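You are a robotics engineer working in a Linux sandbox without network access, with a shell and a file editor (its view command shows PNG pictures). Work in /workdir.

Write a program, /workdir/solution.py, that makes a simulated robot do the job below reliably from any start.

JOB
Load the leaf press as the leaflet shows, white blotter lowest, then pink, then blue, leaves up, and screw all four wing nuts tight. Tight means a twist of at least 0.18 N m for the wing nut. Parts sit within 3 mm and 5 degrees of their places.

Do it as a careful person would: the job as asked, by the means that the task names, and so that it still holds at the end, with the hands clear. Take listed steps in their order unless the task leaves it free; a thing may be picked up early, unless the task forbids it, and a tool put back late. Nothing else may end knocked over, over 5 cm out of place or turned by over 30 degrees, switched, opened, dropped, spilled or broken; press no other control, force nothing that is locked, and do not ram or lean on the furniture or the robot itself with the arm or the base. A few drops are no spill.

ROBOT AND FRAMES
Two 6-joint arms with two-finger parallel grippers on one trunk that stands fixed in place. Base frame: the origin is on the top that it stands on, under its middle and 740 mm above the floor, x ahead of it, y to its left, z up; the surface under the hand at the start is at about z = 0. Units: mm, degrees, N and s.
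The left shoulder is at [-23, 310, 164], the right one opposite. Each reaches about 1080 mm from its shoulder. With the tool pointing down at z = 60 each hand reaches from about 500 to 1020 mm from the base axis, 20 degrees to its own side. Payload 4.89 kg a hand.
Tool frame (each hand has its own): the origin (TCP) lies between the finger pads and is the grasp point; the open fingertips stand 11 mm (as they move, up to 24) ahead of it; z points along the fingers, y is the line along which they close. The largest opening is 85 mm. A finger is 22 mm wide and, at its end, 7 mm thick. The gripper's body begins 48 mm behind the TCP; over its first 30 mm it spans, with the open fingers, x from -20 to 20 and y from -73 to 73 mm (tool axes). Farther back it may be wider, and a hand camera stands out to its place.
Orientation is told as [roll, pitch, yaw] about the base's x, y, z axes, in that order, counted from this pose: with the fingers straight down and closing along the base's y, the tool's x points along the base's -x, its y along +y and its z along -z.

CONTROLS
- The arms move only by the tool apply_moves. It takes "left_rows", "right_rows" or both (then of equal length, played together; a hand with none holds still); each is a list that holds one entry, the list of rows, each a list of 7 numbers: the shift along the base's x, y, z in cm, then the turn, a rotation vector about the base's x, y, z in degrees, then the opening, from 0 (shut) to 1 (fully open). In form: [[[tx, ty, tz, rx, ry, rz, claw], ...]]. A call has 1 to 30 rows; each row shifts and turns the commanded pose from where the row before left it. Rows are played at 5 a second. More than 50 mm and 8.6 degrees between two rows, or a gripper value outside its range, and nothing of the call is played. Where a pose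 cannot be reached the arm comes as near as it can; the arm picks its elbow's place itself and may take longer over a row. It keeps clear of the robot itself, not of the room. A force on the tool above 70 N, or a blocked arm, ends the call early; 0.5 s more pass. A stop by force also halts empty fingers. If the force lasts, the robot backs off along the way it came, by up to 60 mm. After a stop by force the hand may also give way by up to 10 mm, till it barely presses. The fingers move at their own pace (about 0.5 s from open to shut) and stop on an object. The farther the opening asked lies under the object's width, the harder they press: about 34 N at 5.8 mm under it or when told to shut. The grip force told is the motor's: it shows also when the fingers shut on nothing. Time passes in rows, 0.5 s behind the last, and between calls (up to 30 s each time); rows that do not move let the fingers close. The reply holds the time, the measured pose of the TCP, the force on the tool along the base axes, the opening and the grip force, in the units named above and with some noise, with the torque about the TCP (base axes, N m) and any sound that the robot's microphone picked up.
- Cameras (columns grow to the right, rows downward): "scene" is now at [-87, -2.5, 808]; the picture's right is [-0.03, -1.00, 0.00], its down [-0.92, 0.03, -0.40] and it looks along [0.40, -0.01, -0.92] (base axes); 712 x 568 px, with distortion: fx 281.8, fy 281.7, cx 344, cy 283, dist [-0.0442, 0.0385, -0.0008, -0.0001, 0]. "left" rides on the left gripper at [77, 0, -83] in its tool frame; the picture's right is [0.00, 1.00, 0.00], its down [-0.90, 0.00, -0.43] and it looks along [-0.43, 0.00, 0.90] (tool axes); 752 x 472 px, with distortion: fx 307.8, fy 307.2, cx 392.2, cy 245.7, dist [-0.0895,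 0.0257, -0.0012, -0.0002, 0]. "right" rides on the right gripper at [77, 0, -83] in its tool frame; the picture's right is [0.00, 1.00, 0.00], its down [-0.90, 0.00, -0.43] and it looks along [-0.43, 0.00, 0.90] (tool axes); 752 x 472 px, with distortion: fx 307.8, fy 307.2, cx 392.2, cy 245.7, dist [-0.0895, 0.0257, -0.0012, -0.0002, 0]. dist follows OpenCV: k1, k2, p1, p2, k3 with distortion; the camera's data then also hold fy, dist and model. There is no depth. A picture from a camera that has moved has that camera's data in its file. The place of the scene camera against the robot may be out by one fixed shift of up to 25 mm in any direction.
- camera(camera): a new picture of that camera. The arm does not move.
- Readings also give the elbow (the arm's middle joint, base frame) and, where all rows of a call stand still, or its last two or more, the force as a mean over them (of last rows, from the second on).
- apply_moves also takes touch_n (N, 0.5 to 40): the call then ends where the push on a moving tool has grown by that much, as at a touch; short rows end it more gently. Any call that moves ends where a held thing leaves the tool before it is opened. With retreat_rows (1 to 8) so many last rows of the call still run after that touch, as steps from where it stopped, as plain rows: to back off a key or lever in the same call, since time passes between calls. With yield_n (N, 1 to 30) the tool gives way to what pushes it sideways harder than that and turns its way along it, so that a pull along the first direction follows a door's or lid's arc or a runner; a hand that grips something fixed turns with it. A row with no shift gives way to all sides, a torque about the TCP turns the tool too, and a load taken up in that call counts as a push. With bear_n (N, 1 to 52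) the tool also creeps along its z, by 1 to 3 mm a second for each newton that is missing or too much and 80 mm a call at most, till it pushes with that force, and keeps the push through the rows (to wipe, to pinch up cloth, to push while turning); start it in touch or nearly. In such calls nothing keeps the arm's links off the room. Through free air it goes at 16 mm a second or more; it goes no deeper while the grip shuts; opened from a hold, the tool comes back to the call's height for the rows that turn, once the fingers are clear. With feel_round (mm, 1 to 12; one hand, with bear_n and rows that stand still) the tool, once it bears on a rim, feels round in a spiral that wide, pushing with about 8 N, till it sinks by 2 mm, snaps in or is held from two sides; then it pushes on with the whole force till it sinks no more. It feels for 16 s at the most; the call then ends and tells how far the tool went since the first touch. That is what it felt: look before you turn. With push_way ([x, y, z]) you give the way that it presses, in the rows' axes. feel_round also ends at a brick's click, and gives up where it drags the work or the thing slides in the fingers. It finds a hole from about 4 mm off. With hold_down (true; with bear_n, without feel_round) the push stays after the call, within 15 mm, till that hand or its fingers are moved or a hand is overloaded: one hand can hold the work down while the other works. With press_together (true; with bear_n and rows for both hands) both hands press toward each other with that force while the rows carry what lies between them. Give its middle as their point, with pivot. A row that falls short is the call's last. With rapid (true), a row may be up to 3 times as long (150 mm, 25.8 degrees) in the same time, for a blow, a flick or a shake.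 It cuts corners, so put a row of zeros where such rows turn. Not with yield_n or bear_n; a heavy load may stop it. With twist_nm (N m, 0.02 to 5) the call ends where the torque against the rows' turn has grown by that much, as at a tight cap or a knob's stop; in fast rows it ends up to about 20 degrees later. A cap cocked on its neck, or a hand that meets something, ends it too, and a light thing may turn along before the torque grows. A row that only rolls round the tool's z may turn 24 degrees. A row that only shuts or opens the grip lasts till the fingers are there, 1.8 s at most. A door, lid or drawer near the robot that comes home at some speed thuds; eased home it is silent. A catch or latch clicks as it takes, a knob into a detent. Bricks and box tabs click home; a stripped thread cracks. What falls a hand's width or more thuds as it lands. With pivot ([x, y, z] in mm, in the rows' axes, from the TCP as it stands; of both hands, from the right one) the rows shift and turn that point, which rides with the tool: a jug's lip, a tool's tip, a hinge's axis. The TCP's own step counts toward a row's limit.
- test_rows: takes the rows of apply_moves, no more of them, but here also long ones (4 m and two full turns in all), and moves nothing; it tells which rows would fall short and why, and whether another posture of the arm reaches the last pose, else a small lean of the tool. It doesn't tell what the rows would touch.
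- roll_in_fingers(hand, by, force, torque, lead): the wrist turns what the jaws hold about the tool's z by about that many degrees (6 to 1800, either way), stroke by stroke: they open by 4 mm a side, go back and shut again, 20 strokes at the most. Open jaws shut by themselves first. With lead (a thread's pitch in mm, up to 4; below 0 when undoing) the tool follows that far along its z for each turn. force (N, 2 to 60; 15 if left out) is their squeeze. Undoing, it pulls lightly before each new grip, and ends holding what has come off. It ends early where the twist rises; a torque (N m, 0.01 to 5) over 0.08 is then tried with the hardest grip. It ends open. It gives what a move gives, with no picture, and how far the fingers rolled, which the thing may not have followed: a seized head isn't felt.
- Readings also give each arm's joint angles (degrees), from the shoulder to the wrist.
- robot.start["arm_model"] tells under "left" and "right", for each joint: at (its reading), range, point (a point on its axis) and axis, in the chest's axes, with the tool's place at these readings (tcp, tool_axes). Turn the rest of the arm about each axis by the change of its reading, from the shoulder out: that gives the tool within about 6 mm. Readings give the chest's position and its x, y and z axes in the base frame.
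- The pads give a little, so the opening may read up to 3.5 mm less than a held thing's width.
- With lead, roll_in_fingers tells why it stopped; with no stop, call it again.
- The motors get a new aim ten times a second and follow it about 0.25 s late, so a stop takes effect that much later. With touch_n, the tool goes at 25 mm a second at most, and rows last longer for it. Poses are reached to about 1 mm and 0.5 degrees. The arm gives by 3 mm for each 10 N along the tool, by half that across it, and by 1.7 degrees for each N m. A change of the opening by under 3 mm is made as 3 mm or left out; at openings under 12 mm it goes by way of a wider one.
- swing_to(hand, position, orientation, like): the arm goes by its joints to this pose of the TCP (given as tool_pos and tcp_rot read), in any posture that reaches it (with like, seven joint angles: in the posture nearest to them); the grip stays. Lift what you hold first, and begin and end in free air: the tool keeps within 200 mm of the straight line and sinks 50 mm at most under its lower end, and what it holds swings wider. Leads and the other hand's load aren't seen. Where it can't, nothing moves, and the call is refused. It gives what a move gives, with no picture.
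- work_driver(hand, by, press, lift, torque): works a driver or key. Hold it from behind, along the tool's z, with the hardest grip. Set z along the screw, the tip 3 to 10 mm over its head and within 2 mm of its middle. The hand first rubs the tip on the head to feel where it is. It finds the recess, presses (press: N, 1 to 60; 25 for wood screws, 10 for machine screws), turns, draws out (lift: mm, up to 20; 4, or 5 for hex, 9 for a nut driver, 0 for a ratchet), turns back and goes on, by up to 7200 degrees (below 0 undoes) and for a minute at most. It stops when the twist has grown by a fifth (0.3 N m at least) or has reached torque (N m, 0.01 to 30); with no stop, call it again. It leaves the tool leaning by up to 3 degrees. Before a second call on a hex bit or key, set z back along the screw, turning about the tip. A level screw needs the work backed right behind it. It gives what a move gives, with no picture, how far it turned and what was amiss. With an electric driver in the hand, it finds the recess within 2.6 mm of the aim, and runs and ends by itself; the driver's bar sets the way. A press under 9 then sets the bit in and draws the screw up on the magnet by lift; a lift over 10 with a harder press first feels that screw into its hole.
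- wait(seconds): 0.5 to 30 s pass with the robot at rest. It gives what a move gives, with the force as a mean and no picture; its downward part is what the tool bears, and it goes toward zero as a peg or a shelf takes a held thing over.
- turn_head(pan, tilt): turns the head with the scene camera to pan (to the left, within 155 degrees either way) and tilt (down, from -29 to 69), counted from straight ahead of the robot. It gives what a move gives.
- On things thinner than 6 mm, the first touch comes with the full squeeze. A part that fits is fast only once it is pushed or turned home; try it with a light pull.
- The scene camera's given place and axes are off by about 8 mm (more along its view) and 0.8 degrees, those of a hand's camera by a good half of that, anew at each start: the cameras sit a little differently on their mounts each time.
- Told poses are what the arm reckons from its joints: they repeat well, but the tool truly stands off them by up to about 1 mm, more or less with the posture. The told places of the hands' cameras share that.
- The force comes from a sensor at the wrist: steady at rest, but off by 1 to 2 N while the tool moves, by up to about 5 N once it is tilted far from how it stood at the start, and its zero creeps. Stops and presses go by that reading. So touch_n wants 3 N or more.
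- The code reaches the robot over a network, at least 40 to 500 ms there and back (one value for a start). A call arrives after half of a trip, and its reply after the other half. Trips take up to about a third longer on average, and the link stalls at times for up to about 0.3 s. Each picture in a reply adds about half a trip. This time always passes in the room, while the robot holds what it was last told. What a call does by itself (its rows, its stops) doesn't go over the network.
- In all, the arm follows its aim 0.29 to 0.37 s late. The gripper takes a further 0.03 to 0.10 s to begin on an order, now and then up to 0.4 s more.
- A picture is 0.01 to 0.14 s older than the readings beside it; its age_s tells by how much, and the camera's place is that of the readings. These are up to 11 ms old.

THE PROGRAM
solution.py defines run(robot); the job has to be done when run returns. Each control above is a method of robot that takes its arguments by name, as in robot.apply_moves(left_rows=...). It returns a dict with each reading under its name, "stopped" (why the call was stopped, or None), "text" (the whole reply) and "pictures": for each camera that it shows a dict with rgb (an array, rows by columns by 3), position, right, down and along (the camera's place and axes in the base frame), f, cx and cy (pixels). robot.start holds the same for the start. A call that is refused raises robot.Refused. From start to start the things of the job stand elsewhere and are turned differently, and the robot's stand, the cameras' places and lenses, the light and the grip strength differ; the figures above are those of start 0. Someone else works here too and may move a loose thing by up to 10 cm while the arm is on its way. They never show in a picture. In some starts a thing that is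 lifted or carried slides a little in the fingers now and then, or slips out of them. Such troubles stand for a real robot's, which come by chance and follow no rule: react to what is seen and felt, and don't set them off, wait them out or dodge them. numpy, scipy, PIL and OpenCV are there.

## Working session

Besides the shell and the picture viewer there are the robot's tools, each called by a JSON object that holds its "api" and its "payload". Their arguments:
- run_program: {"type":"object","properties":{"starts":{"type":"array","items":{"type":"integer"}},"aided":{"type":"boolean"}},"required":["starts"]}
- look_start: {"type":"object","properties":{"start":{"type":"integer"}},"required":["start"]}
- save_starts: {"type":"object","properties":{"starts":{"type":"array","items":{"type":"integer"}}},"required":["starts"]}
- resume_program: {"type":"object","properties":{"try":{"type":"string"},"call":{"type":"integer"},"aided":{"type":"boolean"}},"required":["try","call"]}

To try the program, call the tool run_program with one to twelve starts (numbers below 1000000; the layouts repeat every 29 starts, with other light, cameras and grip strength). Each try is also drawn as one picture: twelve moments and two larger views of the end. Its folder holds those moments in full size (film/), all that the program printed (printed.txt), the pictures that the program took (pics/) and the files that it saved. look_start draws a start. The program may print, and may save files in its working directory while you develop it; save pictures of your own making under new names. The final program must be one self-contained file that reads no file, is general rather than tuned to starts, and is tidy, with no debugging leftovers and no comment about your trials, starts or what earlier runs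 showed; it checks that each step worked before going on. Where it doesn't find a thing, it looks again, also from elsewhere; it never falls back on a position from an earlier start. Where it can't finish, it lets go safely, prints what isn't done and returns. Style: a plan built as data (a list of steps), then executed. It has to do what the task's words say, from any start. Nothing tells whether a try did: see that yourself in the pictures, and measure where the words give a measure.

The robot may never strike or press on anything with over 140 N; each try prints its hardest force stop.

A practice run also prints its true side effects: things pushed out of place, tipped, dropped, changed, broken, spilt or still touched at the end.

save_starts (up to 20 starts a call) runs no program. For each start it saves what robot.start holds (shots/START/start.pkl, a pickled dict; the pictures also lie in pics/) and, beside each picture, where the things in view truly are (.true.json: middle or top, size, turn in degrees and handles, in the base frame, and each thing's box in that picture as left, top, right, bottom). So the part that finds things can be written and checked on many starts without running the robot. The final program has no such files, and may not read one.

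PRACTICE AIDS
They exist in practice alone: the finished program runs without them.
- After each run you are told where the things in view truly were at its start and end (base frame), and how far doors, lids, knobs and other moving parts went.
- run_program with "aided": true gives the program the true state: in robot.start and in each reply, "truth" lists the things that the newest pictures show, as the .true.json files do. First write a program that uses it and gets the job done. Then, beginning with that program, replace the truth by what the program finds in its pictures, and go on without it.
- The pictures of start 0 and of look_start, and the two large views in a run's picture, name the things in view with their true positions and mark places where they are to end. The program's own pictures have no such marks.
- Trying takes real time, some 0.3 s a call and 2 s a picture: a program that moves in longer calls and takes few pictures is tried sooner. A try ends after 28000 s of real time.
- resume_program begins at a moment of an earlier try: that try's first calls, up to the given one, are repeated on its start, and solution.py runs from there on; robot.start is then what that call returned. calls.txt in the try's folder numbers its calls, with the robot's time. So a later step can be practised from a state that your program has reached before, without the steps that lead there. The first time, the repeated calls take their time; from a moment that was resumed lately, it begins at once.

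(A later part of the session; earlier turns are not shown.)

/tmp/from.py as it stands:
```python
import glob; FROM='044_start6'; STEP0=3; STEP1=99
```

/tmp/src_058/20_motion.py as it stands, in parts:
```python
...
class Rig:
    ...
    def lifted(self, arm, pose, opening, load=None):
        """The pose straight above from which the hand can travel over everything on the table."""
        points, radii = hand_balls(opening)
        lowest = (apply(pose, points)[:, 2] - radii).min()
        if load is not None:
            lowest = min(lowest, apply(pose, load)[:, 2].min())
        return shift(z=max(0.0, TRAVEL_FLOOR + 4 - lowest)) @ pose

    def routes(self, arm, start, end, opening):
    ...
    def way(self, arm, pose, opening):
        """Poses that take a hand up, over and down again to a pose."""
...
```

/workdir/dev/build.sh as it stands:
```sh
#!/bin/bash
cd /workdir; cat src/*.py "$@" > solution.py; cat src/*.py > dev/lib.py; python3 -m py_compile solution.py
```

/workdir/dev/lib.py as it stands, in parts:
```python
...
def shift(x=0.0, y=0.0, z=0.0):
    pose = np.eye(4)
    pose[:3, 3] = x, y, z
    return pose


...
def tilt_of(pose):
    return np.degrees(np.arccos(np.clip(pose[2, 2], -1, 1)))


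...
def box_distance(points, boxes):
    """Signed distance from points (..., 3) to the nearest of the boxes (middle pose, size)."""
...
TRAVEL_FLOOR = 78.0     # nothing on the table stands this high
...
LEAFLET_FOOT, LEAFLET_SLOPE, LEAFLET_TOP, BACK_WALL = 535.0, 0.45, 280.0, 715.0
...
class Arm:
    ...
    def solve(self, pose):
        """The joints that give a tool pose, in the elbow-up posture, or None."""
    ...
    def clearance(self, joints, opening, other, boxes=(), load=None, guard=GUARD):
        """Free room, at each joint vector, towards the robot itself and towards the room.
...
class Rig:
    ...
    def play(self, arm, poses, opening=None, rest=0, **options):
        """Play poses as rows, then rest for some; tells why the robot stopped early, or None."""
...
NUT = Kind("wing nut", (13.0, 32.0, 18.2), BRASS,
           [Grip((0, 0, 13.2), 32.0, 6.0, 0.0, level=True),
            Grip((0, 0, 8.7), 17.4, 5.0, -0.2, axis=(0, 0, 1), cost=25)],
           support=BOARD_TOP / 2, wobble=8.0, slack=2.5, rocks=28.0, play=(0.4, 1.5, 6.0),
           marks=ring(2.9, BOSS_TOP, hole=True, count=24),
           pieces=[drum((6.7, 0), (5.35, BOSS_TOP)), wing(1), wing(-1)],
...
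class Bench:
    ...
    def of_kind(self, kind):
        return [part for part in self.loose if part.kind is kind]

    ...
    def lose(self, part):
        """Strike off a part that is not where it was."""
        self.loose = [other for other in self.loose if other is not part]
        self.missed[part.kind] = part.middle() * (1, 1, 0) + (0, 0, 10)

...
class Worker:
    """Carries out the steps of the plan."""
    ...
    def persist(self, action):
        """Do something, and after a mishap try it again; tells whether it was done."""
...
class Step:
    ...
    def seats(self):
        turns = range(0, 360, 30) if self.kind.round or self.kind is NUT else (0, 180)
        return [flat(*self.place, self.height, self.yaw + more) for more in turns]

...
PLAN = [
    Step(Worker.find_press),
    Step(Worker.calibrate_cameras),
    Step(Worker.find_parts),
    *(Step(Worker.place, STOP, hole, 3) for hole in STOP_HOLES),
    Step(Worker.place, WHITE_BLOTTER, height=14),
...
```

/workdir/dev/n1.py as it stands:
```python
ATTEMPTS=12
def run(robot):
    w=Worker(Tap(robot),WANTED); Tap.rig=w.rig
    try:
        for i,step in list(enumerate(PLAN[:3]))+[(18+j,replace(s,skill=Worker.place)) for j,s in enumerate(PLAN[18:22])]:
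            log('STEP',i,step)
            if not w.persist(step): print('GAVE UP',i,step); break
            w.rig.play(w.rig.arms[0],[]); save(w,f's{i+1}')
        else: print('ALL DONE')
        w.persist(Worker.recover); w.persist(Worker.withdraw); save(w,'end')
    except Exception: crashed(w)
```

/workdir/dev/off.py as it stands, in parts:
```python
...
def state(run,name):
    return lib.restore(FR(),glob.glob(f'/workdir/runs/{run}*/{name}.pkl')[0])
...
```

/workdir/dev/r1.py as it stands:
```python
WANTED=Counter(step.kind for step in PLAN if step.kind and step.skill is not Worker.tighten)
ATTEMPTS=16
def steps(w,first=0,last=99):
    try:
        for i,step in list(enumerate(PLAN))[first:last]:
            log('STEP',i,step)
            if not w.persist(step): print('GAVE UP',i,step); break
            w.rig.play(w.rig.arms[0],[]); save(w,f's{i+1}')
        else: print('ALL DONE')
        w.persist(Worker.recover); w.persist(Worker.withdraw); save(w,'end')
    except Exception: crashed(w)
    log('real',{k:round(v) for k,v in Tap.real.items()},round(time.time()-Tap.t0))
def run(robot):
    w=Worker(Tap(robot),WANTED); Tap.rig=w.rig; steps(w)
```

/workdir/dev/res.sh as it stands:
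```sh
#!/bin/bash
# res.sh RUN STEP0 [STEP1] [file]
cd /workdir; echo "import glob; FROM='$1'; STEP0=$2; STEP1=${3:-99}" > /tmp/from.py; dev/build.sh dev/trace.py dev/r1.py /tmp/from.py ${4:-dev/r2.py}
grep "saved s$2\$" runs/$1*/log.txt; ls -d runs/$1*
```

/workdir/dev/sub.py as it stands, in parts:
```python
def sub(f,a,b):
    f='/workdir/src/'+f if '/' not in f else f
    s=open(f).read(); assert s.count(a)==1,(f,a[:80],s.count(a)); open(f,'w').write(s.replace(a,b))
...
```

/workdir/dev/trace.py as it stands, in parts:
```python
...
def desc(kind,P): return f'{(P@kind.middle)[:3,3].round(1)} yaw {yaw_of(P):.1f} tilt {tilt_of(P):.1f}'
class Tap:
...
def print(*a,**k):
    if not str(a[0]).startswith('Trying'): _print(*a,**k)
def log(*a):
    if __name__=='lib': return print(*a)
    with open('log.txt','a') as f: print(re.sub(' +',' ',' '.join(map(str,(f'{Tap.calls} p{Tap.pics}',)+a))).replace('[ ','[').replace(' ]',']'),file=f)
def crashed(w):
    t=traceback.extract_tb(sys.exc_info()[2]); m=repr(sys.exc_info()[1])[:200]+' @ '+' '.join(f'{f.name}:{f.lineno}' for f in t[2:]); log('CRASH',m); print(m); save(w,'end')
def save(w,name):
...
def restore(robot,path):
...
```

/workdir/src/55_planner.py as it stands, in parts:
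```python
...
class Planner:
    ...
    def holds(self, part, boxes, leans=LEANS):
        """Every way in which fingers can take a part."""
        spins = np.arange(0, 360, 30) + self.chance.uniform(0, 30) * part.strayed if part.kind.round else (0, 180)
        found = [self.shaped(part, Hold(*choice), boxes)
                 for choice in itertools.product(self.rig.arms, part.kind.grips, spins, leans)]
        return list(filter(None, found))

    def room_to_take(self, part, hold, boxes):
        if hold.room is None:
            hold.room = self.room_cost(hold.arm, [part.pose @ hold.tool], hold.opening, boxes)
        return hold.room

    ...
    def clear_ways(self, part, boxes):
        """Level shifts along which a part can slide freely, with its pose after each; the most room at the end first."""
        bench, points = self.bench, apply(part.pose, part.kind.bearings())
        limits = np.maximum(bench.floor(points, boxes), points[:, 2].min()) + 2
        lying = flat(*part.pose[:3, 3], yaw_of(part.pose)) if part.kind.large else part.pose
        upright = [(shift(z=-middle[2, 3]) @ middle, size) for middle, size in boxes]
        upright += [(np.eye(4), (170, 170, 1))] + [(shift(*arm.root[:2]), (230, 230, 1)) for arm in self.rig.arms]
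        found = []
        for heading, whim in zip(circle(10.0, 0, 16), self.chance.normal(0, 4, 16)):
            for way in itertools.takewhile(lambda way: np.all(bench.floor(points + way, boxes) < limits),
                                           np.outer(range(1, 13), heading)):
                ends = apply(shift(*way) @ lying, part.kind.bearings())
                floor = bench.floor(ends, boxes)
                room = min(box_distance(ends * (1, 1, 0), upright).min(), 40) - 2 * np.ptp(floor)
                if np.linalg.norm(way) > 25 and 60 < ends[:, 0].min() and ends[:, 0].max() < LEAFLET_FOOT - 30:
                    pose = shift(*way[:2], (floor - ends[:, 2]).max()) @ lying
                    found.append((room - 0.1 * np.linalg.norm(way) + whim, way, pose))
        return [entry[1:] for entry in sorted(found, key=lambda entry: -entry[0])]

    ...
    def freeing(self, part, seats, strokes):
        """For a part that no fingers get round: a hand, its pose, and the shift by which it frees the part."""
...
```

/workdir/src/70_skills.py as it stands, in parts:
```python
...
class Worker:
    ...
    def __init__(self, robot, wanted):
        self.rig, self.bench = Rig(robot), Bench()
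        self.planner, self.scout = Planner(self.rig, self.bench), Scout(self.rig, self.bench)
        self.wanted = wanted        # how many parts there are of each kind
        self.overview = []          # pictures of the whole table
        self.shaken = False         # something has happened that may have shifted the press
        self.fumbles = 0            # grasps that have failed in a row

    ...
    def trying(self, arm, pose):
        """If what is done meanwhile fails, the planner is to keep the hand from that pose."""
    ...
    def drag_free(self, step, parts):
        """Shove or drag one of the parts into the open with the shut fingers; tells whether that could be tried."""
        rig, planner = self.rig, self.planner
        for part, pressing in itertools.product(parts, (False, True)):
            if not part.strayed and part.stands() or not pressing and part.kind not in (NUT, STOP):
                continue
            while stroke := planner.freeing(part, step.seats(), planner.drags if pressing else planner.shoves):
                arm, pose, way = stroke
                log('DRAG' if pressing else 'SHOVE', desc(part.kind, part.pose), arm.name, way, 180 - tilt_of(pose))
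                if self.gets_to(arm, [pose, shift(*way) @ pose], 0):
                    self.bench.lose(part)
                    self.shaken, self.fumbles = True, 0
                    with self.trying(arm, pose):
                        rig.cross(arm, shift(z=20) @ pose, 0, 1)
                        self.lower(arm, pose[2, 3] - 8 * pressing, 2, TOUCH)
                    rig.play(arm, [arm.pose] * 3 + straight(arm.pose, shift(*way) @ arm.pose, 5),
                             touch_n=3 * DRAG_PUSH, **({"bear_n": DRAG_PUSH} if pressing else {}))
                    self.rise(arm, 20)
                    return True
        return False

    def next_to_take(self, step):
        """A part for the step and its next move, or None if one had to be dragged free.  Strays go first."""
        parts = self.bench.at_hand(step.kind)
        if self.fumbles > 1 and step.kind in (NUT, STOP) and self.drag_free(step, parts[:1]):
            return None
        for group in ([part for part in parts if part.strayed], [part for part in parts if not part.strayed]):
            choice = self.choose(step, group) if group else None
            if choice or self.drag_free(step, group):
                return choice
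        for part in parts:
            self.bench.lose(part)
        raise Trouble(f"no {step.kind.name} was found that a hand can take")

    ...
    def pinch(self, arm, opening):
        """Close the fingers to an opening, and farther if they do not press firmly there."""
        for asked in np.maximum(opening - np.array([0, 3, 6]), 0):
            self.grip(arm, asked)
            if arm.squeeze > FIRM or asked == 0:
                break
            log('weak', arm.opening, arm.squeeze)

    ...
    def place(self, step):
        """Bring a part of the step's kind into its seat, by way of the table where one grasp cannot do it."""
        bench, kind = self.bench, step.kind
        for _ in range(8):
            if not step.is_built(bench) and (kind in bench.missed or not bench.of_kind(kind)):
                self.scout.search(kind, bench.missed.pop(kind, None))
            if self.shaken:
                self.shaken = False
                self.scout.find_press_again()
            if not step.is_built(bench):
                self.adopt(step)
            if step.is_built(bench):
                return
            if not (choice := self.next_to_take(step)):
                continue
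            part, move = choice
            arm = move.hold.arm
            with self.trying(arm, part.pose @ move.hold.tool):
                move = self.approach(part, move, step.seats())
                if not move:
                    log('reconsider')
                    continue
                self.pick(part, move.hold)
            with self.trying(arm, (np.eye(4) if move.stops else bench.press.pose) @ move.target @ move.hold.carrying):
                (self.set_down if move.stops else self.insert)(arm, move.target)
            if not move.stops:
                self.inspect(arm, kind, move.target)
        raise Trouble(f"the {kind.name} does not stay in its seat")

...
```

{"api": "run_program", "payload": {"starts": [1,17]}}

```text
start 1: the program ran to its end; ended at 648 s after 379 calls; force stops 0; side effects: none; picture: runs/060_start1/film.png
truly, at the start (base frame, mm): leaf press base middle [306.0, 272.0, 34.0], turned 130.0 degrees; end stop middle [282.0, 477.0, 29.0], turned -90.0 degrees; ivy blotter middle [400.0, 475.0, 16.0], turned 0.0 degrees; drying card middle [425.0, -158.0, 16.0], turned 0.0 degrees; fern blotter middle [401.0, 651.0, 16.0], turned 0.0 degrees; drying card middle [425.0, 18.0, 16.0], turned 0.0 degrees; willow blotter middle [400.0, 563.0, 16.0], turned 0.0 degrees; drying card middle [425.0, -70.0, 16.0], turned 0.0 degrees; pressing plate middle [258.0, 606.0, 19.0], turned -90.0 degrees; clamp batten middle [301.0, -6.0, 12.0], turned -90.0 degrees; clamp batten middle [183.0, -56.0, 9.0], turned 103.0 degrees; wide washer middle [191.0, 669.0, 15.0], turned -90.0 degrees; wide washer middle [190.0, 619.0, 15.0], turned -90.0 degrees; wide washer middle [190.0, 569.0, 15.0], turned -90.0 degrees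; wide washer middle [190.0, 519.0, 15.0], turned -90.0 degrees; wing nut middle [67.0, -53.0, 7.0], turned 173.0 degrees
truly, at the end (base frame, mm): leaf press base middle [306.0, 274.0, 34.0], turned 130.0 degrees; ivy blotter middle [400.0, 475.0, 16.0], turned 0.0 degrees; drying card middle [427.0, -157.0, 16.0], turned 0.0 degrees; fern blotter middle [401.0, 651.0, 16.0], turned 0.0 degrees; drying card middle [426.0, 19.0, 16.0], turned 0.0 degrees; willow blotter middle [400.0, 563.0, 16.0], turned 0.0 degrees; drying card middle [427.0, -69.0, 16.0], turned 0.0 degrees; pressing plate middle [258.0, 606.0, 19.0], turned -90.0 degrees; clamp batten middle [302.0, -6.0, 12.0], turned -90.0 degrees; clamp batten middle [182.0, -56.0, 9.0], turned 102.0 degrees; wide washer middle [191.0, 669.0, 15.0], turned -90.0 degrees; wing nut middle [363.0, 256.0, 72.0], turned -142.0 degrees; wing nut middle [249.0, 291.0, 72.0], turned -140.0 degrees; wing nut middle [300.0, 333.0, 72.0], turned -140.0 degrees; wing nut middle [313.0, 214.0, 72.0], turned -140.0 degrees
ALL DONE

start 17: the program ran to its end; ended at 942 s after 531 calls; force stops 0; side effects: none; picture: runs/060_start17/film.png
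truly, at the start (base frame, mm): leaf press base middle [336.0, -293.0, 34.0], turned -102.0 degrees; end stop middle [290.0, -37.0, 29.0], turned -87.0 degrees; end stop middle [247.0, -64.0, 29.0], turned -87.0 degrees; ivy blotter middle [408.0, -33.0, 16.0], turned 3.0 degrees; drying card middle [425.0, -661.0, 16.0], turned 0.0 degrees; fern blotter middle [398.0, 143.0, 16.0], turned 3.0 degrees; drying card middle [425.0, -485.0, 16.0], turned 0.0 degrees; willow blotter middle [403.0, 55.0, 16.0], turned 3.0 degrees; drying card middle [425.0, -573.0, 16.0], turned 0.0 degrees; pressing plate middle [259.0, 89.0, 19.0], turned -87.0 degrees; clamp batten middle [301.0, -508.0, 12.0], turned -90.0 degrees; clamp batten middle [242.0, -708.0, 11.0], turned -163.0 degrees; wide washer middle [188.0, 149.0, 15.0], turned -87.0 degrees; wide washer middle [190.0, 99.0, 15.0], turned -87.0 degrees; wide washer middle [193.0, 49.0, 15.0], turned -87.0 degrees; wide washer middle [196.0, -1.0, 15.0], turned -87.0 degrees
truly, at the end (base frame, mm): leaf press base middle [336.0, -291.0, 34.0], turned -103.0 degrees; end stop middle [290.0, -37.0, 29.0], turned -87.0 degrees; end stop middle [247.0, -64.0, 29.0], turned -87.0 degrees; ivy blotter middle [408.0, -33.0, 16.0], turned 3.0 degrees; drying card middle [425.0, -661.0, 16.0], turned 0.0 degrees; fern blotter middle [398.0, 143.0, 16.0], turned 3.0 degrees; drying card middle [425.0, -485.0, 16.0], turned 0.0 degrees; willow blotter middle [403.0, 55.0, 16.0], turned 3.0 degrees; drying card middle [425.0, -573.0, 16.0], turned 0.0 degrees; pressing plate middle [259.0, 89.0, 19.0], turned -87.0 degrees; clamp batten middle [242.0, -709.0, 11.0], turned -163.0 degrees; wide washer middle [188.0, 149.0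, 15.0], turned -87.0 degrees; wide washer middle [190.0, 99.0, 15.0], turned -87.0 degrees; wide washer middle [193.0, 49.0, 15.0], turned -87.0 degrees; wide washer middle [196.0, -1.0, 15.0], turned -87.0 degrees; wing nut middle [357.0, -347.0, 72.0], turned 171.0 degrees
GAVE UP 21 place: wing nut at (-50.0, 33.0), 63 mm up
```

```bash
cd /workdir; for d in runs/060*; do echo == $d; grep -v " held \[\| press \[\| lined\|saved\| felt \| touch\|found {}\| eye \| refit" $d/log.txt | cut -c1-150 | head -130; done
```

```text
== runs/060_start1
0 p0 STEP 0 find press
36 p10 STEP 1 calibrate cameras
94 p22 STEP 2 find parts
95 p22 STEP 18 place: wing nut at (50.0, 33.0), 63 mm up
95 p22 move [231.9 -65.8 12.9] yaw 2.0 tilt 88.9 left 32 False 1 0
101 p23 seen 1 [231. -66.5 13.2] yaw 151.2 tilt 118.0 q 0.77 s 1.00 c 0.96
104 p24 seen 2 [231.3 -66.2 12.6] yaw -48.3 tilt 88.1 q 0.79 s 1.00 c 0.84
107 p24 gripped 32.0 25.3 [-0.2 0.4 -1.1] [0.4 -0.1 0.1] False
116 p25 move [268. 120. 9.1] yaw 0.0 tilt 0.0 left 0 False 0 0
121 p26 seen 1 [266.6 120.6 9.3] yaw -0.1 tilt 1.1 q 0.93 s 1.00 c 0.88
124 p27 seen 2 [266.6 120.4 8.8] yaw -0.3 tilt 0.9 q 0.90 s 1.00 c 0.88
127 p27 gripped 32.0 21.2 [-0.1 1. 0.6] [0.3 -0.2 0.] False
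141 p30 sunk 0.3 drop 0.0
145 p31 placed [49.9 32.7 73.9] yaw -0.1 tilt 0.4 q 0.92 s 1.00 c 0.92
146 p31 STEP 19 place: wing nut at (-50.0, -33.0), 63 mm up
146 p31 move [67.5 -53.1 6.4] yaw -129.5 tilt 92.1 left 40 False 2 1
150 p32 seen 1 [67.4 -53.1 7.] yaw 164.8 tilt 86.9 q 0.87 s 1.00 c 0.99
153 p33 seen 2 [65.3 -50.8 -1.7] yaw 169.9 tilt 89.5 q 0.49 s 1.00 c 0.05
153 p33 TROUBLE the wing nut is not where it was
162 p35 candidate wing nut 0.87 [28. -114.5 6.2] yaw 119.8 tilt 92.7
165 p36 move [28. -114.5 6.2] yaw 119.8 tilt 92.7 left 32 True 1 0
169 p37 seen 1 [28. -114.5 6.6] yaw 114.7 tilt 91.8 q 0.92 s 1.00 c 0.99
172 p38 seen 2 [27.9 -114.4 6.7] yaw 104.6 tilt 88.8 q 0.88 s 1.00 c 0.99
172 p38 reconsider
172 p38 move [27.9 -114.4 6.7] yaw 104.6 tilt 88.8 left 25 False 2 1
177 p39 seen 1 [27.8 -114.4 6.9] yaw 99.3 tilt 88.3 q 0.76 s 1.00 c 0.97
180 p40 seen 2 [27.9 -114.6 6.3] yaw 110.3 tilt 90.7 q 0.77 s 1.00 c 0.97
184 p40 weak 11.9 0.8
185 p40 stopped: stopped in row 2 (left hand): the held thing left the tool; the commanded pose is now the measured one 9.2 14.5
185 p40 gripped 9.2 14.5 [-1.4 1. 1.1] [-0.2 -0.3 2.] False
189 p41 held MOVED [2.2 0.2 0.1 -0. -0.1 -1.1] 0.71 [0.2 0.4 -4.9 0. -0.8 -1.2] 0.78
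195 p41 move [151. 87. 6.5] yaw 0.0 tilt 90.0 left 32 False 1 0
200 p42 seen 1 [150.5 85.1 6.6] yaw -96.1 tilt 91.3 q 0.87 s 1.00 c 1.00
203 p43 seen 2 [150.3 85.1 6.7] yaw -86.3 tilt 89.0 q 0.79 s 1.00 c 0.99
207 p43 gripped 31.6 20.2 [2.4 3.3 7.2] [1.2 0.3 -0.4] True
216 p44 move [226. 177. 9.1] yaw 0.0 tilt 0.0 left 0 False 0 0
221 p45 seen 1 [227.1 177.1 9.3] yaw -7.1 tilt 1.5 q 0.94 s 1.00 c 0.90
224 p46 seen 2 [227.1 177. 8.9] yaw -7.1 tilt 1.0 q 0.94 s 1.00 c 0.89
226 p46 gripped 32.0 21.4 [0.2 1.1 0.2] [0.2 0. -0.2] False
238 p49 sunk 0.7 drop 0.0
242 p50 placed [-50.8 -33.5 73.8] yaw -1.5 tilt 0.7 q 0.98 s 1.00 c 0.93
243 p50 STEP 20 place: wing nut at (50.0, -33.0), 63 mm up
243 p50 move [274.6 -149.8 12.3] yaw -126.3 tilt 121.7 left 50 False 1 0
247 p51 seen 1 [272.6 -147.7 13.9] yaw 10.0 tilt 77.5 q 0.86 s 1.00 c 1.00
250 p52 seen 2 [272.9 -147.9 13.9] yaw -2.3 tilt 79.1 q 0.61 s 1.00 c 1.00
255 p52 gripped 32.0 21.6 [2.5 -0.2 4.5] [0. -0.5 -0.7] True
263 p53 move [289. 117. 9.1] yaw 0.0 tilt 0.0 left 0 False 0 0
268 p54 seen 1 [288.3 116.4 9.3] yaw -0.6 tilt 1.0 q 0.93 s 1.00 c 0.87
271 p55 seen 2 [288.3 116.2 8.9] yaw -0.6 tilt 0.8 q 0.91 s 1.00 c 0.86
273 p55 gripped 32.0 21.9 [-0.4 1.2 1.] [-0.2 0.3 0.4] False
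286 p57 sunk 4.9 drop 0.0
299 p60 sunk 1.3 drop 0.0
303 p61 placed [49.5 -32.6 74.4] yaw 0.5 tilt 0.2 q 0.99 s 1.00 c 0.92
304 p61 STEP 21 place: wing nut at (-50.0, 33.0), 63 mm up
304 p61 move [290. -206.9 6.6] yaw 146.6 tilt 90.4 left 0 True 2 1
308 p62 seen 1 [289.9 -207.2 6.8] yaw 141.0 tilt 89.2 q 0.95 s 1.00 c 0.99
311 p63 seen 2 [289.8 -207.4 6.4] yaw 145.2 tilt 90.5 q 0.91 s 1.00 c 0.98
315 p63 weak 12.9 2.0
316 p63 gripped 11.9 16.6 [0.6 1.4 3.6] [0.6 -0.1 -0.4] True
320 p64 held MOVED [-1.7 0.9 -0.2 -0. 0.9 6.5] 0.60 [-0. 0.6 8.9 0. 0.3 2.] 0.59
326 p64 move [283. 120. 6.5] yaw 0.0 tilt 90.0 left 32 False 1 0
331 p65 seen 1 [281.1 122.5 6.4] yaw 110.9 tilt 92.6 q 0.98 s 1.00 c 0.99
334 p66 seen 2 [280.9 122.7 6.4] yaw 104.0 tilt 90.4 q 0.84 s 1.00 c 0.98
338 p66 gripped 31.6 20.9 [3.4 0.5 2.6] [0.4 -0.1 -0.5] True
347 p67 move [247. 165. 9.1] yaw 60.0 tilt 0.0 left 0 False 0 0
352 p68 seen 1 [245.6 163.7 9.3] yaw 67.7 tilt 1.3 q 0.98 s 1.00 c 0.92
355 p69 seen 2 [245.4 163.7 8.9] yaw 67.8 tilt 0.4 q 0.90 s 1.00 c 0.92
360 p69 gripped 32.0 24.8 [-0.1 1.6 1.4] [0.5 0.7 0.1] False
372 p72 sunk 0.6 drop 0.0
376 p73 placed [-50.2 32.9 73.2] yaw 0.4 tilt 0.4 q 0.99 s 1.00 c 0.80
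== runs/060_start17
0 p0 STEP 0 find press
35 p10 STEP 1 calibrate cameras
88 p22 STEP 2 find parts
88 p22 candidate clamp batten 0.65 [137.4 513.9 6.6] yaw 27.5 tilt 1.7
89 p22 STEP 18 place: wing nut at (50.0, 33.0), 63 mm up
89 p22 move [207.8 -554.4 13.1] yaw 144.7 tilt 87.2 right 40 False 2 1
96 p23 seen 1 [207.9 -554.8 13.] yaw 117.9 tilt 88.6 q 0.93 s 1.00 c 0.87
99 p24 seen 2 [208.2 -554.9 13.1] yaw -170.8 tilt 89.6 q 0.86 s 1.00 c 0.86
103 p24 weak 12.9 0.0
104 p24 weak 10.0 0.0
105 p24 gripped 9.2 18.8 [0.1 -1.5 -2.5] [-0.2 -0. 0.7] False
114 p25 move [199. -381. 6.5] yaw -30.0 tilt 90.0 right 50 False 1 0
119 p26 seen 1 [200.6 -379.9 7.7] yaw -83.7 tilt 78.1 q 0.84 s 1.00 c 1.00
122 p27 seen 2 [200.9 -380. 7.] yaw -124.4 tilt 90.7 q 0.78 s 1.00 c 0.99
127 p27 gripped 31.1 18.4 [1.1 -1.2 2.1] [0.9 -0.5 -0.8] True
136 p28 move [211. -321. 9.] yaw -120.0 tilt 0.0 left 0 False 0 0
143 p29 seen 1 [211.4 -320.9 9.2] yaw -120.6 tilt 1.1 q 0.99 s 1.00 c 0.98
146 p30 seen 2 [211.7 -320.8 9.4] yaw -120.5 tilt 1.1 q 0.97 s 1.00 c 0.99
148 p30 gripped 31.8 18.4 [0.1 0. 0.4] [0.1 0.2 0.2] False
162 p33 sunk 1.1 drop 0.0
166 p34 placed [50. 33.5 73.3] yaw 0.8 tilt 0.5 q 0.97 s 1.00 c 0.86
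167 p34 STEP 19 place: wing nut at (-50.0, -33.0), 63 mm up
167 p34 move [262.6 -583.7 12.2] yaw 144.9 tilt 93.0 right 40 False 1 0
174 p35 seen 1 [264.7 -582.1 14.3] yaw 175.1 tilt 120.6 q 0.98 s 1.00 c 0.80
177 p36 seen 2 [264.3 -582.3 12.7] yaw -120.1 tilt 91.4 q 0.86 s 1.00 c 0.81
182 p36 gripped 31.4 18.9 [-1.5 0. 2.8] [0.6 0.4 -0.8] True
191 p37 move [199. -381. 9.] yaw -150.0 tilt 0.0 left -10 False 0 0
198 p38 seen 1 [200.1 -380.9 9.2] yaw -155.4 tilt 0.3 q 1.00 s 1.00 c 0.97
201 p39 seen 2 [200.1 -381.3 8.7] yaw -155.6 tilt 0.2 q 0.98 s 1.00 c 0.97
204 p39 gripped 31.8 19.0 [0.1 -0.5 0.4] [0.5 -0.2 0.2] False
219 p42 sunk 0.3 drop 0.0
223 p43 placed [-50.6 -32.4 72.9] yaw 3.0 tilt 0.3 q 0.98 s 1.00 c 0.89
224 p43 STEP 20 place: wing nut at (50.0, -33.0), 63 mm up
224 p43 move [150.2 -531.8 7.3] yaw 98.1 tilt 86.4 right 40 False 2 1
232 p44 seen 1 [150.4 -531.7 6.8] yaw 73.4 tilt 88.0 q 0.93 s 1.00 c 0.99
235 p45 seen 2 [150.6 -531.8 7.5] yaw -41.1 tilt 91.6 q 0.93 s 1.00 c 0.99
238 p45 weak 12.6 0.6
239 p45 weak 9.6 0.1
240 p45 weak 9.2 5.9
240 p45 gripped 9.2 5.9 [-1. -0.2 1.7] [0.1 -0.4 0.] False
241 p45 TROUBLE the fingers did not close on the wing nut
248 p47 candidate wing nut 0.94 [152.3 -527.9 7.3] yaw 179.7 tilt 86.2
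251 p48 move [152.3 -527.9 7.3] yaw 179.7 tilt 86.2 right 58 False 2 1
255 p49 seen 1 [152.4 -528.1 6.7] yaw 7.4 tilt 90.4 q 0.88 s 1.00 c 0.94
258 p50 seen 2 [152.3 -528. 6.3] yaw -155.9 tilt 92.8 q 0.91 s 1.00 c 0.89
261 p50 weak 12.9 0.1
262 p50 weak 10.0 0.2
263 p50 gripped 9.2 16.9 [-1.3 -0.7 3.9] [-0.5 -0.4 1.] False
271 p51 move [202. -381. 6.5] yaw 90.0 tilt 90.0 right 58 False 1 0
276 p52 seen 1 [201. -380.3 6.6] yaw -173.9 tilt 91.3 q 0.87 s 1.00 c 1.00
279 p53 seen 2 [200.5 -380.1 5.8] yaw -14.0 tilt 93.6 q 0.72 s 1.00 c 0.99
283 p53 gripped 31.4 19.2 [-1.7 4.6 10.5] [-0.1 0.9 -0.7] True
294 p54 move [208. -330. 9.] yaw 180.0 tilt 0.0 left 0 False 0 0
301 p55 seen 1 [208.4 -330.3 9.2] yaw 179.4 tilt 1.1 q 0.95 s 1.00 c 0.96
304 p56 seen 2 [208.4 -330.5 9.] yaw 179.0 tilt 0.7 q 0.95 s 1.00 c 0.96
307 p56 gripped 31.8 19.0 [0.3 -0.3 0.5] [-0. -0.3 -0.6] False
323 p59 sunk 0.9 drop 0.0
327 p60 placed [50.7 -33.1 73.6] yaw 0.6 tilt 0.4 q 0.97 s 1.00 c 0.84
328 p60 STEP 21 place: wing nut at (-50.0, 33.0), 63 mm up
328 p60 move [61. -532.8 6.6] yaw -14.6 tilt 90.5 right -40 False 2 1
335 p60 vetoed
335 p60 move [61. -532.8 6.6] yaw -14.6 tilt 90.5 right 40 False 2 1
339 p60 vetoed
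339 p60 move [61. -532.8 6.6] yaw -14.6 tilt 90.5 right 58 False 2 1
343 p60 vetoed
343 p60 move [61. -532.8 6.6] yaw -14.6 tilt 90.5 right -40 False 2 1
347 p60 vetoed
347 p60 move [61. -532.8 6.6] yaw -14.6 tilt 90.5 right 40 False 2 1
351 p60 vetoed
351 p60 move [61. -532.8 6.6] yaw -14.6 tilt 90.5 right 58 False 2 1
355 p60 vetoed
355 p60 SHOVE [61. -532.8 6.6] yaw -14.6 tilt 90.5 right [125.4 -51.9 0.] 50.0
359 p60 SHOVE [61. -532.8 6.6] yaw -14.6 tilt 90.5 right [18.7 45.2 0.] 58.0
364 p60 SHOVE [61. -532.8 6.6] yaw -14.6 tilt 90.5 right [40.7 16.9 0.] 39.99999999999997
369 p60 SHOVE [61. -532.8 6.6] yaw -14.6 tilt 90.5 right [41.9 0. 0.] 50.0
378 p60 SHORT right [81.4 -544.6 45.3] [0. -0.3 6.] [0. 0. 0.] q [-111.5 -1.7 146.5 96.7 106.5 -14.1] other [-100. -12.1 107.4 95. 90. 60.] own [27.1 
378 p60 TROUBLE the right hand fell short
380 p60 SHORT right [81.4 -544.3 104.4] [0. 0. 65.1] [0. 0. 0.] q [-111.5 -1.7 146.5 96.7 106.5 -14.1] other [-100. -12.1 107.4 95. 90. 60.] own [37.8
394 p62 candidate wing nut 0.6 None
397 p63 candidate wing nut 0.6 None
397 p63 candidate wing nut 0.88 [88.5 -528.8 7.1] yaw 121.3 tilt 87.6
400 p64 move [88.5 -528.8 7.1] yaw 121.3 tilt 87.6 right 50 False 2 1
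404 p65 seen 1 [88.3 -528.7 7.] yaw 121.2 tilt 87.3 q 0.81 s 1.00 c 1.00
408 p65 TROUBLE there is no clear way for the right hand
411 p66 move [88.3 -528.7 7.] yaw 121.2 tilt 87.3 right -50 False 2 1
416 p67 seen 1 [88.5 -529.1 6.7] yaw 108.7 tilt 90.7 q 0.75 s 1.00 c 0.96
420 p67 TROUBLE there is no clear way for the right hand
423 p68 move [88.5 -529.1 6.7] yaw 108.7 tilt 90.7 right -32 False 2 1
427 p68 vetoed
427 p68 move [88.5 -529.1 6.7] yaw 108.7 tilt 90.7 right 58 False 2 1
431 p69 seen 1 [88.7 -528.4 6.9] yaw 123.7 tilt 86.4 q 0.80 s 1.00 c 1.00
433 p69 stopped: stopped in row 12 (right hand): the arm was blocked (arm near the robot's body); the commanded pose is now the measured 28.1 0.0
433 p69 TROUBLE the right hand was stopped in row 12 (right hand): the arm was blocked (arm near the robot's body); the commanded pose is now the meas
436 p70 move [88.7 -528.4 6.9] yaw 123.7 tilt 86.4 right -50 False 2 1
441 p71 seen 1 [88.4 -529.6 6.8] yaw 106.6 tilt 91.5 q 0.83 s 1.00 c 0.95
445 p71 TROUBLE there is no clear way for the right hand
448 p72 move [88.4 -529.6 6.8] yaw 106.6 tilt 91.5 right 40 False 2 1
455 p73 seen 1 [88.3 -528.7 7.] yaw 121.5 tilt 87.3 q 0.91 s 1.00 c 0.98
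459 p73 TROUBLE there is no clear way for the right hand
462 p74 move [88.3 -528.7 7.] yaw 121.5 tilt 87.3 right -32 False 2 1
466 p74 vetoed
466 p74 move [88.3 -528.7 7.] yaw 121.5 tilt 87.3 right 50 False 2 1
470 p75 seen 1 [88.3 -528.7 6.9] yaw 118.1 tilt 87.7 q 0.84 s 1.00 c 1.00
474 p75 TROUBLE there is no clear way for the right hand
477 p76 move [88.3 -528.7 6.9] yaw 118.1 tilt 87.7 right -40 False 2 1
482 p77 seen 1 [88.3 -529.5 6.8] yaw 109.9 tilt 90.2 q 0.80 s 1.00 c 0.92
486 p77 TROUBLE there is no clear way for the right hand
489 p78 move [88.3 -529.5 6.8] yaw 109.9 tilt 90.2 right 58 False 2 1
493 p79 seen 1 [87.9 -528.5 4.5] yaw 109.2 tilt 90.2 q 0.87 s 1.00 c 0.99
495 p79 stopped: stopped in row 12 (right hand): the arm was blocked (arm near the robot's body); the commanded pose is now the measured 28.5 0.1
495 p79 TROUBLE the right hand was stopped in row 12 (right hand): the arm was blocked (arm near the robot's body); the commanded pose is now the meas
498 p80 move [87.9 -528.5 4.5] yaw 109.2 tilt 90.2 right -40 False 2 1
503 p81 seen 1 [88.6 -529.3 6.7] yaw 108.6 tilt 91.0 q 0.80 s 1.00 c 0.95
507 p81 TROUBLE there is no clear way for the right hand
510 p82 move [88.6 -529.3 6.7] yaw 108.6 tilt 91.0 right 40 False 2 1
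514 p83 seen 1 [88.4 -528.7 6.8] yaw 122.2 tilt 87.8 q 0.80 s 1.00 c 0.96
518 p83 TROUBLE there is no clear way for the right hand
521 p84 move [88.4 -528.7 6.8] yaw 122.2 tilt 87.8 right 50 False 2 1
525 p85 seen 1 [88.3 -528.8 7.] yaw 122.4 tilt 87.5 q 0.88 s 1.00 c 1.00
529 p85 TROUBLE there is no clear way for the right hand
```

```bash
cd /workdir && cat > /tmp/e1.py <<'EOF'
from sub import *
sub('src/20_motion.py','''        """The pose straight above from which the hand can travel over everything on the table."""
''','''        """The pose above from which the hand can travel over everything on the table.

        It lies straight above; but a hand that points at the foot of an arm or of the mast backs away as it rises.
        """
''')
sub('src/20_motion.py','''        return shift(z=max(0.0, TRAVEL_FLOOR + 4 - lowest)) @ pose
''','''        feet = np.array([(0, 0), *(each.root[:2] for each in self.arms)]) - pose[:2, 3]
        cramped = np.any((np.linalg.norm(feet, axis=1) < 190) & (feet @ pose[:2, 2] > 0))
        back = pose[:2, 2] / min(pose[2, 2], -0.6) * cramped
        return shift(*np.append(back, 1) * max(0.0, TRAVEL_FLOOR + 4 - lowest)) @ pose
''')
sub('src/70_skills.py','np.array([0, 3, 6])','np.array([0, 3, 6, 9])')
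sub('src/70_skills.py','''            self.bench.lose(part)
            self.fumbles += 1
''','''            self.bench.lose(part)
''')
sub('src/70_skills.py','''            arm = move.hold.arm
            with self.trying(arm, part.pose @ move.hold.tool):
''','''            arm = move.hold.arm
            self.fumbles += 1
            with self.trying(arm, part.pose @ move.hold.tool):
''')
sub('src/70_skills.py','self.fumbles > 1 and','self.fumbles > 2 and')
sub('src/70_skills.py','# grasps that have failed in a row','# tries at a grasp since the last one that worked')
sub('src/55_planner.py','''        found = []
        for heading, whim''','''        least = min(box_distance(points * (1, 1, 0), upright).min(), 10)
        found = []
        for heading, whim''')
sub('src/55_planner.py','''                room = min(box_distance(ends * (1, 1, 0), upright).min(), 40) - 2 * np.ptp(floor)
                if np.linalg.norm(way) > 25 and 60 < ends[:, 0].min() and ends[:, 0].max() < LEAFLET_FOOT - 30:
                    pose = shift(*way[:2], (floor - ends[:, 2]).max()) @ lying
                    found.append((room - 0.1 * np.linalg.norm(way) + whim, way, pose))
''','''                room, length = min(box_distance(ends * (1, 1, 0), upright).min(), 60), np.linalg.norm(way)
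                if length > 25 and room >= least and 60 < ends[:, 0].min() and ends[:, 0].max() < LEAFLET_FOOT - 30:
                    pose = shift(*way[:2], (floor - ends[:, 2]).max()) @ lying
                    found.append((room - 2 * np.ptp(floor) - 0.1 * length + whim, way, pose))
''')
EOF
dev/py /tmp/e1.py; dev/build.sh dev/trace.py dev/r1.py; cat dev/r2.py; cat > /tmp/b2.py <<'EOF'
from off import *
import time
w=state('060_start17','s21'); b=w.bench; pl=w.planner; rig=w.rig
step=lib.PLAN[21]
for part in b.of_kind(lib.NUT):
    print(lib.desc(part.kind,part.pose))
    for name in ('shoves',):
        t=time.time(); r=pl.freeing(part, step.seats(), getattr(pl,name))
        print(name, '%.1fs'%(time.time()-t), r and (r[0].name, r[1][:3,3].round(1), round(180-lib.tilt_of(r[1])), r[2].round(1)))
    boxes=b.boxes(part)
    for h in pl.holds(part,boxes):
        c=pl.room_to_take(part,h,boxes)
        if c<np.inf:
            P=part.pose@h.tool; a=h.arm
            cl=[a.clearance(a.solve(Q),h.opening,None)[0][0] for Q in (P,lib.shift(z=25)@P,lib.shift(z=60)@P,rig.lifted(a,P,h.opening))]
            print(a.name,h.spin,h.lean,lib.NUT.grips.index(h.grip),round(h.cost),round(c),np.round(cl), P[:3,2].round(2))
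EOF
dev/py /tmp/b2.py
```

```text
def run(robot):
    w=restore(Tap(robot),glob.glob('/workdir/runs/%s*/s%d.pkl'%(FROM,STEP0))[0]); steps(w,STEP0,STEP1)
[  61.  -532.8    6.6] yaw -14.6 tilt 90.5
shoves 14.5s ('right', array([  30.6, -523.2,   23.7]), 58, array([ 90.8, -90.8,   0. ]))
right 0 -25 1 58 68 [ 9.  6. -6. 37.] [-0.   0.4 -0.9]
right 0 -32 1 66 43 [21. 23. 12. 64.] [-0.   0.5 -0.8]
right 0 -40 1 76 45 [22. 25. 30. 92.] [-0.1  0.6 -0.8]
right 0 -50 1 91 74 [ 25.  27.  38. 124.] [-0.1  0.8 -0.6]
right 180 40 1 76 45 [18. 19. 29. 92.] [-0.1  0.6 -0.8]
right 180 50 1 91 30 [ 25.  27.  38. 124.] [-0.1  0.8 -0.6]
right 180 58 1 104 26 [ 27.  29.  39. 145.] [-0.1  0.8 -0.5]
```

```bash
cd /workdir && cat > dev/r3.py <<'EOF'
ATTEMPTS=12
def run(robot):
    w=restore(Tap(robot),glob.glob('/workdir/runs/%s*/s%d.pkl'%(FROM,STEP0))[0])
    try:
        for i in range(STEP0,22):
            step=replace(PLAN[i],skill=Worker.place); log('STEP',i,step)
            if not w.persist(step): print('GAVE UP',i,step); break
            w.rig.play(w.rig.arms[0],[]); save(w,f's{i+1}')
        else: print('ALL DONE')
        w.persist(Worker.recover); w.persist(Worker.withdraw); save(w,'end')
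    except Exception: crashed(w)
EOF
dev/res.sh 060_start17 21 22 dev/r3.py
```

```text
328 p60 646s saved s21
runs/060_start17
```

{"api": "resume_program", "payload": {"try": "060_start17", "call": 328}}

```text
start 17: the program ran to its end; ended at 946 s after 156 calls; force stops 0; side effects: none; picture: runs/061_start17/film.png
truly, at the start (base frame, mm): leaf press base middle [336.0, -293.0, 34.0], turned -102.0 degrees; end stop middle [290.0, -37.0, 29.0], turned -87.0 degrees; end stop middle [247.0, -64.0, 29.0], turned -87.0 degrees; ivy blotter middle [408.0, -33.0, 16.0], turned 3.0 degrees; drying card middle [425.0, -661.0, 16.0], turned 0.0 degrees; fern blotter middle [398.0, 143.0, 16.0], turned 3.0 degrees; drying card middle [425.0, -485.0, 16.0], turned 0.0 degrees; willow blotter middle [403.0, 55.0, 16.0], turned 3.0 degrees; drying card middle [425.0, -573.0, 16.0], turned 0.0 degrees; pressing plate middle [259.0, 89.0, 19.0], turned -87.0 degrees; clamp batten middle [301.0, -508.0, 12.0], turned -90.0 degrees; clamp batten middle [242.0, -708.0, 11.0], turned -163.0 degrees; wide washer middle [188.0, 149.0, 15.0], turned -87.0 degrees; wide washer middle [190.0, 99.0, 15.0], turned -87.0 degrees; wide washer middle [193.0, 49.0, 15.0], turned -87.0 degrees; wide washer middle [196.0, -1.0, 15.0], turned -87.0 degrees
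truly, at the end (base frame, mm): leaf press base middle [335.0, -291.0, 34.0], turned -103.0 degrees; end stop middle [290.0, -37.0, 29.0], turned -87.0 degrees; end stop middle [247.0, -64.0, 29.0], turned -87.0 degrees; ivy blotter middle [408.0, -33.0, 16.0], turned 3.0 degrees; drying card middle [425.0, -661.0, 16.0], turned 0.0 degrees; fern blotter middle [398.0, 143.0, 16.0], turned 3.0 degrees; drying card middle [425.0, -485.0, 16.0], turned 0.0 degrees; willow blotter middle [403.0, 55.0, 16.0], turned 3.0 degrees; drying card middle [425.0, -573.0, 16.0], turned 0.0 degrees; pressing plate middle [259.0, 89.0, 19.0], turned -87.0 degrees; clamp batten middle [301.0, -508.0, 12.0], turned -90.0 degrees; wide washer middle [188.0, 149.0, 15.0], turned -87.0 degrees; wide washer middle [190.0, 99.0, 15.0], turned -87.0 degrees; wide washer middle [193.0, 49.0, 15.0], turned -87.0 degrees; wide washer middle [196.0, -1.0, 15.0], turned -87.0 degrees; wing nut middle [357.0, -347.0, 72.0], turned 171.0 degrees
ALL DONE
```

```bash
cd /workdir; for d in runs/061*; do echo == $d; grep -v " held \[\| press \[\| lined\|saved\| felt \| touch\|found {}\| eye \| refit" $d/log.txt | cut -c1-150 | head -130; done
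```

```text
== runs/061_start17
328 p0 STEP 21 place: wing nut at (-50.0, 33.0), 63 mm up
328 p0 move [61. -532.8 6.6] yaw -14.6 tilt 90.5 right -32 False 2 1
335 p1 seen 1 [61.8 -533. 6.4] yaw 32.4 tilt 91.8 q 0.79 s 1.00 c 0.98
339 p1 TROUBLE there is no clear way for the right hand
342 p2 move [61.8 -533. 6.4] yaw 32.4 tilt 91.8 right 40 False 2 1
346 p3 seen 1 [61.1 -532.2 6.4] yaw -37.1 tilt 91.7 q 0.73 s 1.00 c 0.85
350 p3 TROUBLE there is no clear way for the right hand
353 p4 move [61.1 -532.2 6.4] yaw -37.1 tilt 91.7 right 58 False 2 1
357 p5 seen 1 [61.2 -532.8 6.6] yaw -86.1 tilt 89.9 q 0.76 s 1.00 c 1.00
360 p6 seen 2 [61.9 -533.9 8.2] yaw -27.4 tilt 91.9 q 0.84 s 1.00 c 0.99
364 p6 weak 12.6 0.0
365 p6 weak 9.2 0.1
366 p6 weak 8.9 5.0
367 p6 weak 8.9 4.9
367 p6 gripped 8.9 4.9 [-0.5 -0.7 -3.6] [0.7 -0.1 0.] False
368 p6 TROUBLE the fingers did not close on the wing nut
375 p8 candidate wing nut 0.87 [58.3 -535.2 3.4] yaw 88.3 tilt 91.9
378 p9 SHOVE [58.3 -535.2 3.4] yaw 88.3 tilt 91.9 right [90.6 -90.6 0.] 58.0
382 p9 SHOVE [58.3 -535.2 3.4] yaw 88.3 tilt 91.9 right [125.2 -51.9 0.] 50.0
397 p11 candidate wing nut 0.6 None
400 p12 candidate wing nut 0.6 None
400 p12 candidate wing nut 0.79 [111. -543.1 6.7] yaw 144.2 tilt 89.9
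403 p13 move [111. -543.1 6.7] yaw 144.2 tilt 89.9 right 50 True 1 0
407 p13 vetoed
407 p13 move [111. -543.1 6.7] yaw 144.2 tilt 89.9 right 58 False 2 1
411 p14 seen 1 [113. -543.9 5.8] yaw 6.9 tilt 97.2 q 0.79 s 1.00 c 0.87
414 p15 seen 2 [110.8 -543.2 6.9] yaw 128.4 tilt 93.8 q 0.76 s 1.00 c 0.97
418 p15 weak 11.8 0.1
419 p15 weak 10.0 0.4
420 p15 gripped 9.2 18.4 [-1.4 -0.9 2.5] [0.6 0. 0.2] False
430 p16 move [199. -381. 6.5] yaw -30.0 tilt 90.0 right 50 False 1 0
435 p17 seen 1 [200.9 -380.1 7.9] yaw -78.3 tilt 76.9 q 0.86 s 1.00 c 1.00
438 p18 seen 2 [200.6 -380.2 6.7] yaw -122.0 tilt 90.0 q 0.80 s 1.00 c 0.99
442 p18 gripped 31.4 18.2 [0.7 -1.6 3.2] [1.1 -1. -0.8] True
451 p19 move [211. -318. 9.1] yaw -120.0 tilt 0.0 left 0 False 0 0
458 p20 seen 1 [211.6 -317.8 9.2] yaw -122.9 tilt 1.0 q 1.00 s 1.00 c 0.99
461 p21 seen 2 [211.7 -317.7 9.1] yaw -122.7 tilt 1.0 q 0.96 s 1.00 c 0.99
463 p21 gripped 31.8 18.5 [-0.3 0. 0.3] [0. -0.3 0.4] False
476 p24 sunk 0.8 drop 0.0
480 p25 placed [-50.1 33.4 73.1] yaw 0.2 tilt 0.8 q 0.97 s 1.00 c 0.86
```

```bash
cd /workdir
dev/build.sh dev/trace.py dev/r1.py
```

```text
(no output)
```

{"api": "run_program", "payload": {"starts": [54,49]}}

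```text
start 54: the program ran to its end; ended at 2454 s after 1439 calls; force stops 0; side effects: none; picture: runs/062_start54/film.png
truly, at the start (base frame, mm): leaf press base middle [310.0, 263.0, 34.0], turned 13.0 degrees; end stop middle [300.0, 465.0, 29.0], turned -94.0 degrees; end stop middle [255.0, 444.0, 29.0], turned -94.0 degrees; ivy blotter middle [418.0, 455.0, 16.0], turned -4.0 degrees; drying card middle [422.0, -180.0, 16.0], turned -1.0 degrees; fern blotter middle [430.0, 631.0, 16.0], turned -4.0 degrees; drying card middle [424.0, -4.0, 16.0], turned -1.0 degrees; willow blotter middle [424.0, 543.0, 16.0], turned -4.0 degrees; drying card middle [423.0, -92.0, 16.0], turned -1.0 degrees; pressing plate middle [285.0, 595.0, 19.0], turned -94.0 degrees; clamp batten middle [293.0, -199.0, 12.0], turned -113.0 degrees; clamp batten middle [230.0, -27.0, 12.0], turned 18.0 degrees; wide washer middle [222.0, 662.0, 15.0], turned -94.0 degrees; wide washer middle [218.0, 612.0, 15.0], turned -94.0 degrees; wide washer middle [215.0, 562.0, 15.0], turned -94.0 degrees; wide washer middle [211.0, 512.0, 15.0], turned -94.0 degrees
truly, at the end (base frame, mm): leaf press base middle [310.0, 275.0, 34.0], turned 12.0 degrees; end stop middle [226.0, 257.0, 25.0], turned -171.0 degrees; end stop middle [394.0, 293.0, 25.0], turned -53.0 degrees; drying card middle [310.0, 274.0, 33.0], turned 12.0 degrees; pressing plate middle [310.0, 274.0, 39.0], turned -167.0 degrees; clamp batten middle [262.0, 264.0, 49.0], turned -77.0 degrees; clamp batten middle [358.0, 285.0, 49.0], turned 102.0 degrees; wide washer middle [254.0, 297.0, 56.0], turned 5.0 degrees; wide washer middle [365.0, 254.0, 56.0], turned 37.0 degrees; wide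 washer middle [268.0, 232.0, 56.0], turned 9.0 degrees; wide washer middle [351.0, 318.0, 56.0], turned -158.0 degrees; wing nut middle [268.0, 232.0, 66.0], turned -8.0 degrees; wing nut middle [352.0, 318.0, 66.0], turned -25.0 degrees; wing nut middle [254.0, 297.0, 66.0], turned -11.0 degrees; wing nut middle [366.0, 254.0, 66.0], turned -22.0 degrees
ALL DONE

start 49: the program ran to its end; ended at 2932 s after 1548 calls; force stops 0; side effects: none; picture: runs/062_start49/film.png
truly, at the start (base frame, mm): leaf press base middle [366.0, 231.0, 34.0], turned 34.0 degrees; end stop middle [284.0, 463.0, 29.0], turned -89.0 degrees; end stop middle [241.0, 438.0, 29.0], turned -89.0 degrees; ivy blotter middle [402.0, 464.0, 16.0], turned 1.0 degrees; drying card middle [432.0, -143.0, 16.0], turned 2.0 degrees; fern blotter middle [398.0, 640.0, 16.0], turned 1.0 degrees; drying card middle [426.0, 33.0, 16.0], turned 2.0 degrees; willow blotter middle [400.0, 552.0, 16.0], turned 1.0 degrees; drying card middle [429.0, -55.0, 16.0], turned 2.0 degrees; pressing plate middle [257.0, 590.0, 19.0], turned -89.0 degrees; clamp batten middle [274.0, -85.0, 12.0], turned -167.0 degrees; clamp batten middle [237.0, 11.0, 12.0], turned -134.0 degrees; wide washer middle [188.0, 652.0, 15.0], turned -89.0 degrees; wide washer middle [189.0, 602.0, 15.0], turned -89.0 degrees; wide washer middle [190.0, 552.0, 15.0], turned -89.0 degrees; wide washer middle [191.0, 502.0, 15.0], turned -89.0 degrees
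truly, at the end (base frame, mm): leaf press base middle [368.0, 247.0, 34.0], turned 33.0 degrees; end stop middle [296.0, 199.0, 25.0], turned -57.0 degrees; pressing plate middle [367.0, 246.0, 39.0], turned -147.0 degrees; clamp batten middle [326.0, 219.0, 49.0], turned -57.0 degrees; clamp batten middle [409.0, 273.0, 49.0], turned -57.0 degrees; wing nut middle [392.0, 302.0, 66.0], turned 8.0 degrees; wing nut middle [308.0, 247.0, 66.0], turned 6.0 degrees; wing nut middle [428.0, 246.0, 66.0], turned 34.0 degrees; wing nut middle [344.0, 192.0, 66.0], turned 6.0 degrees
ALL DONE
```

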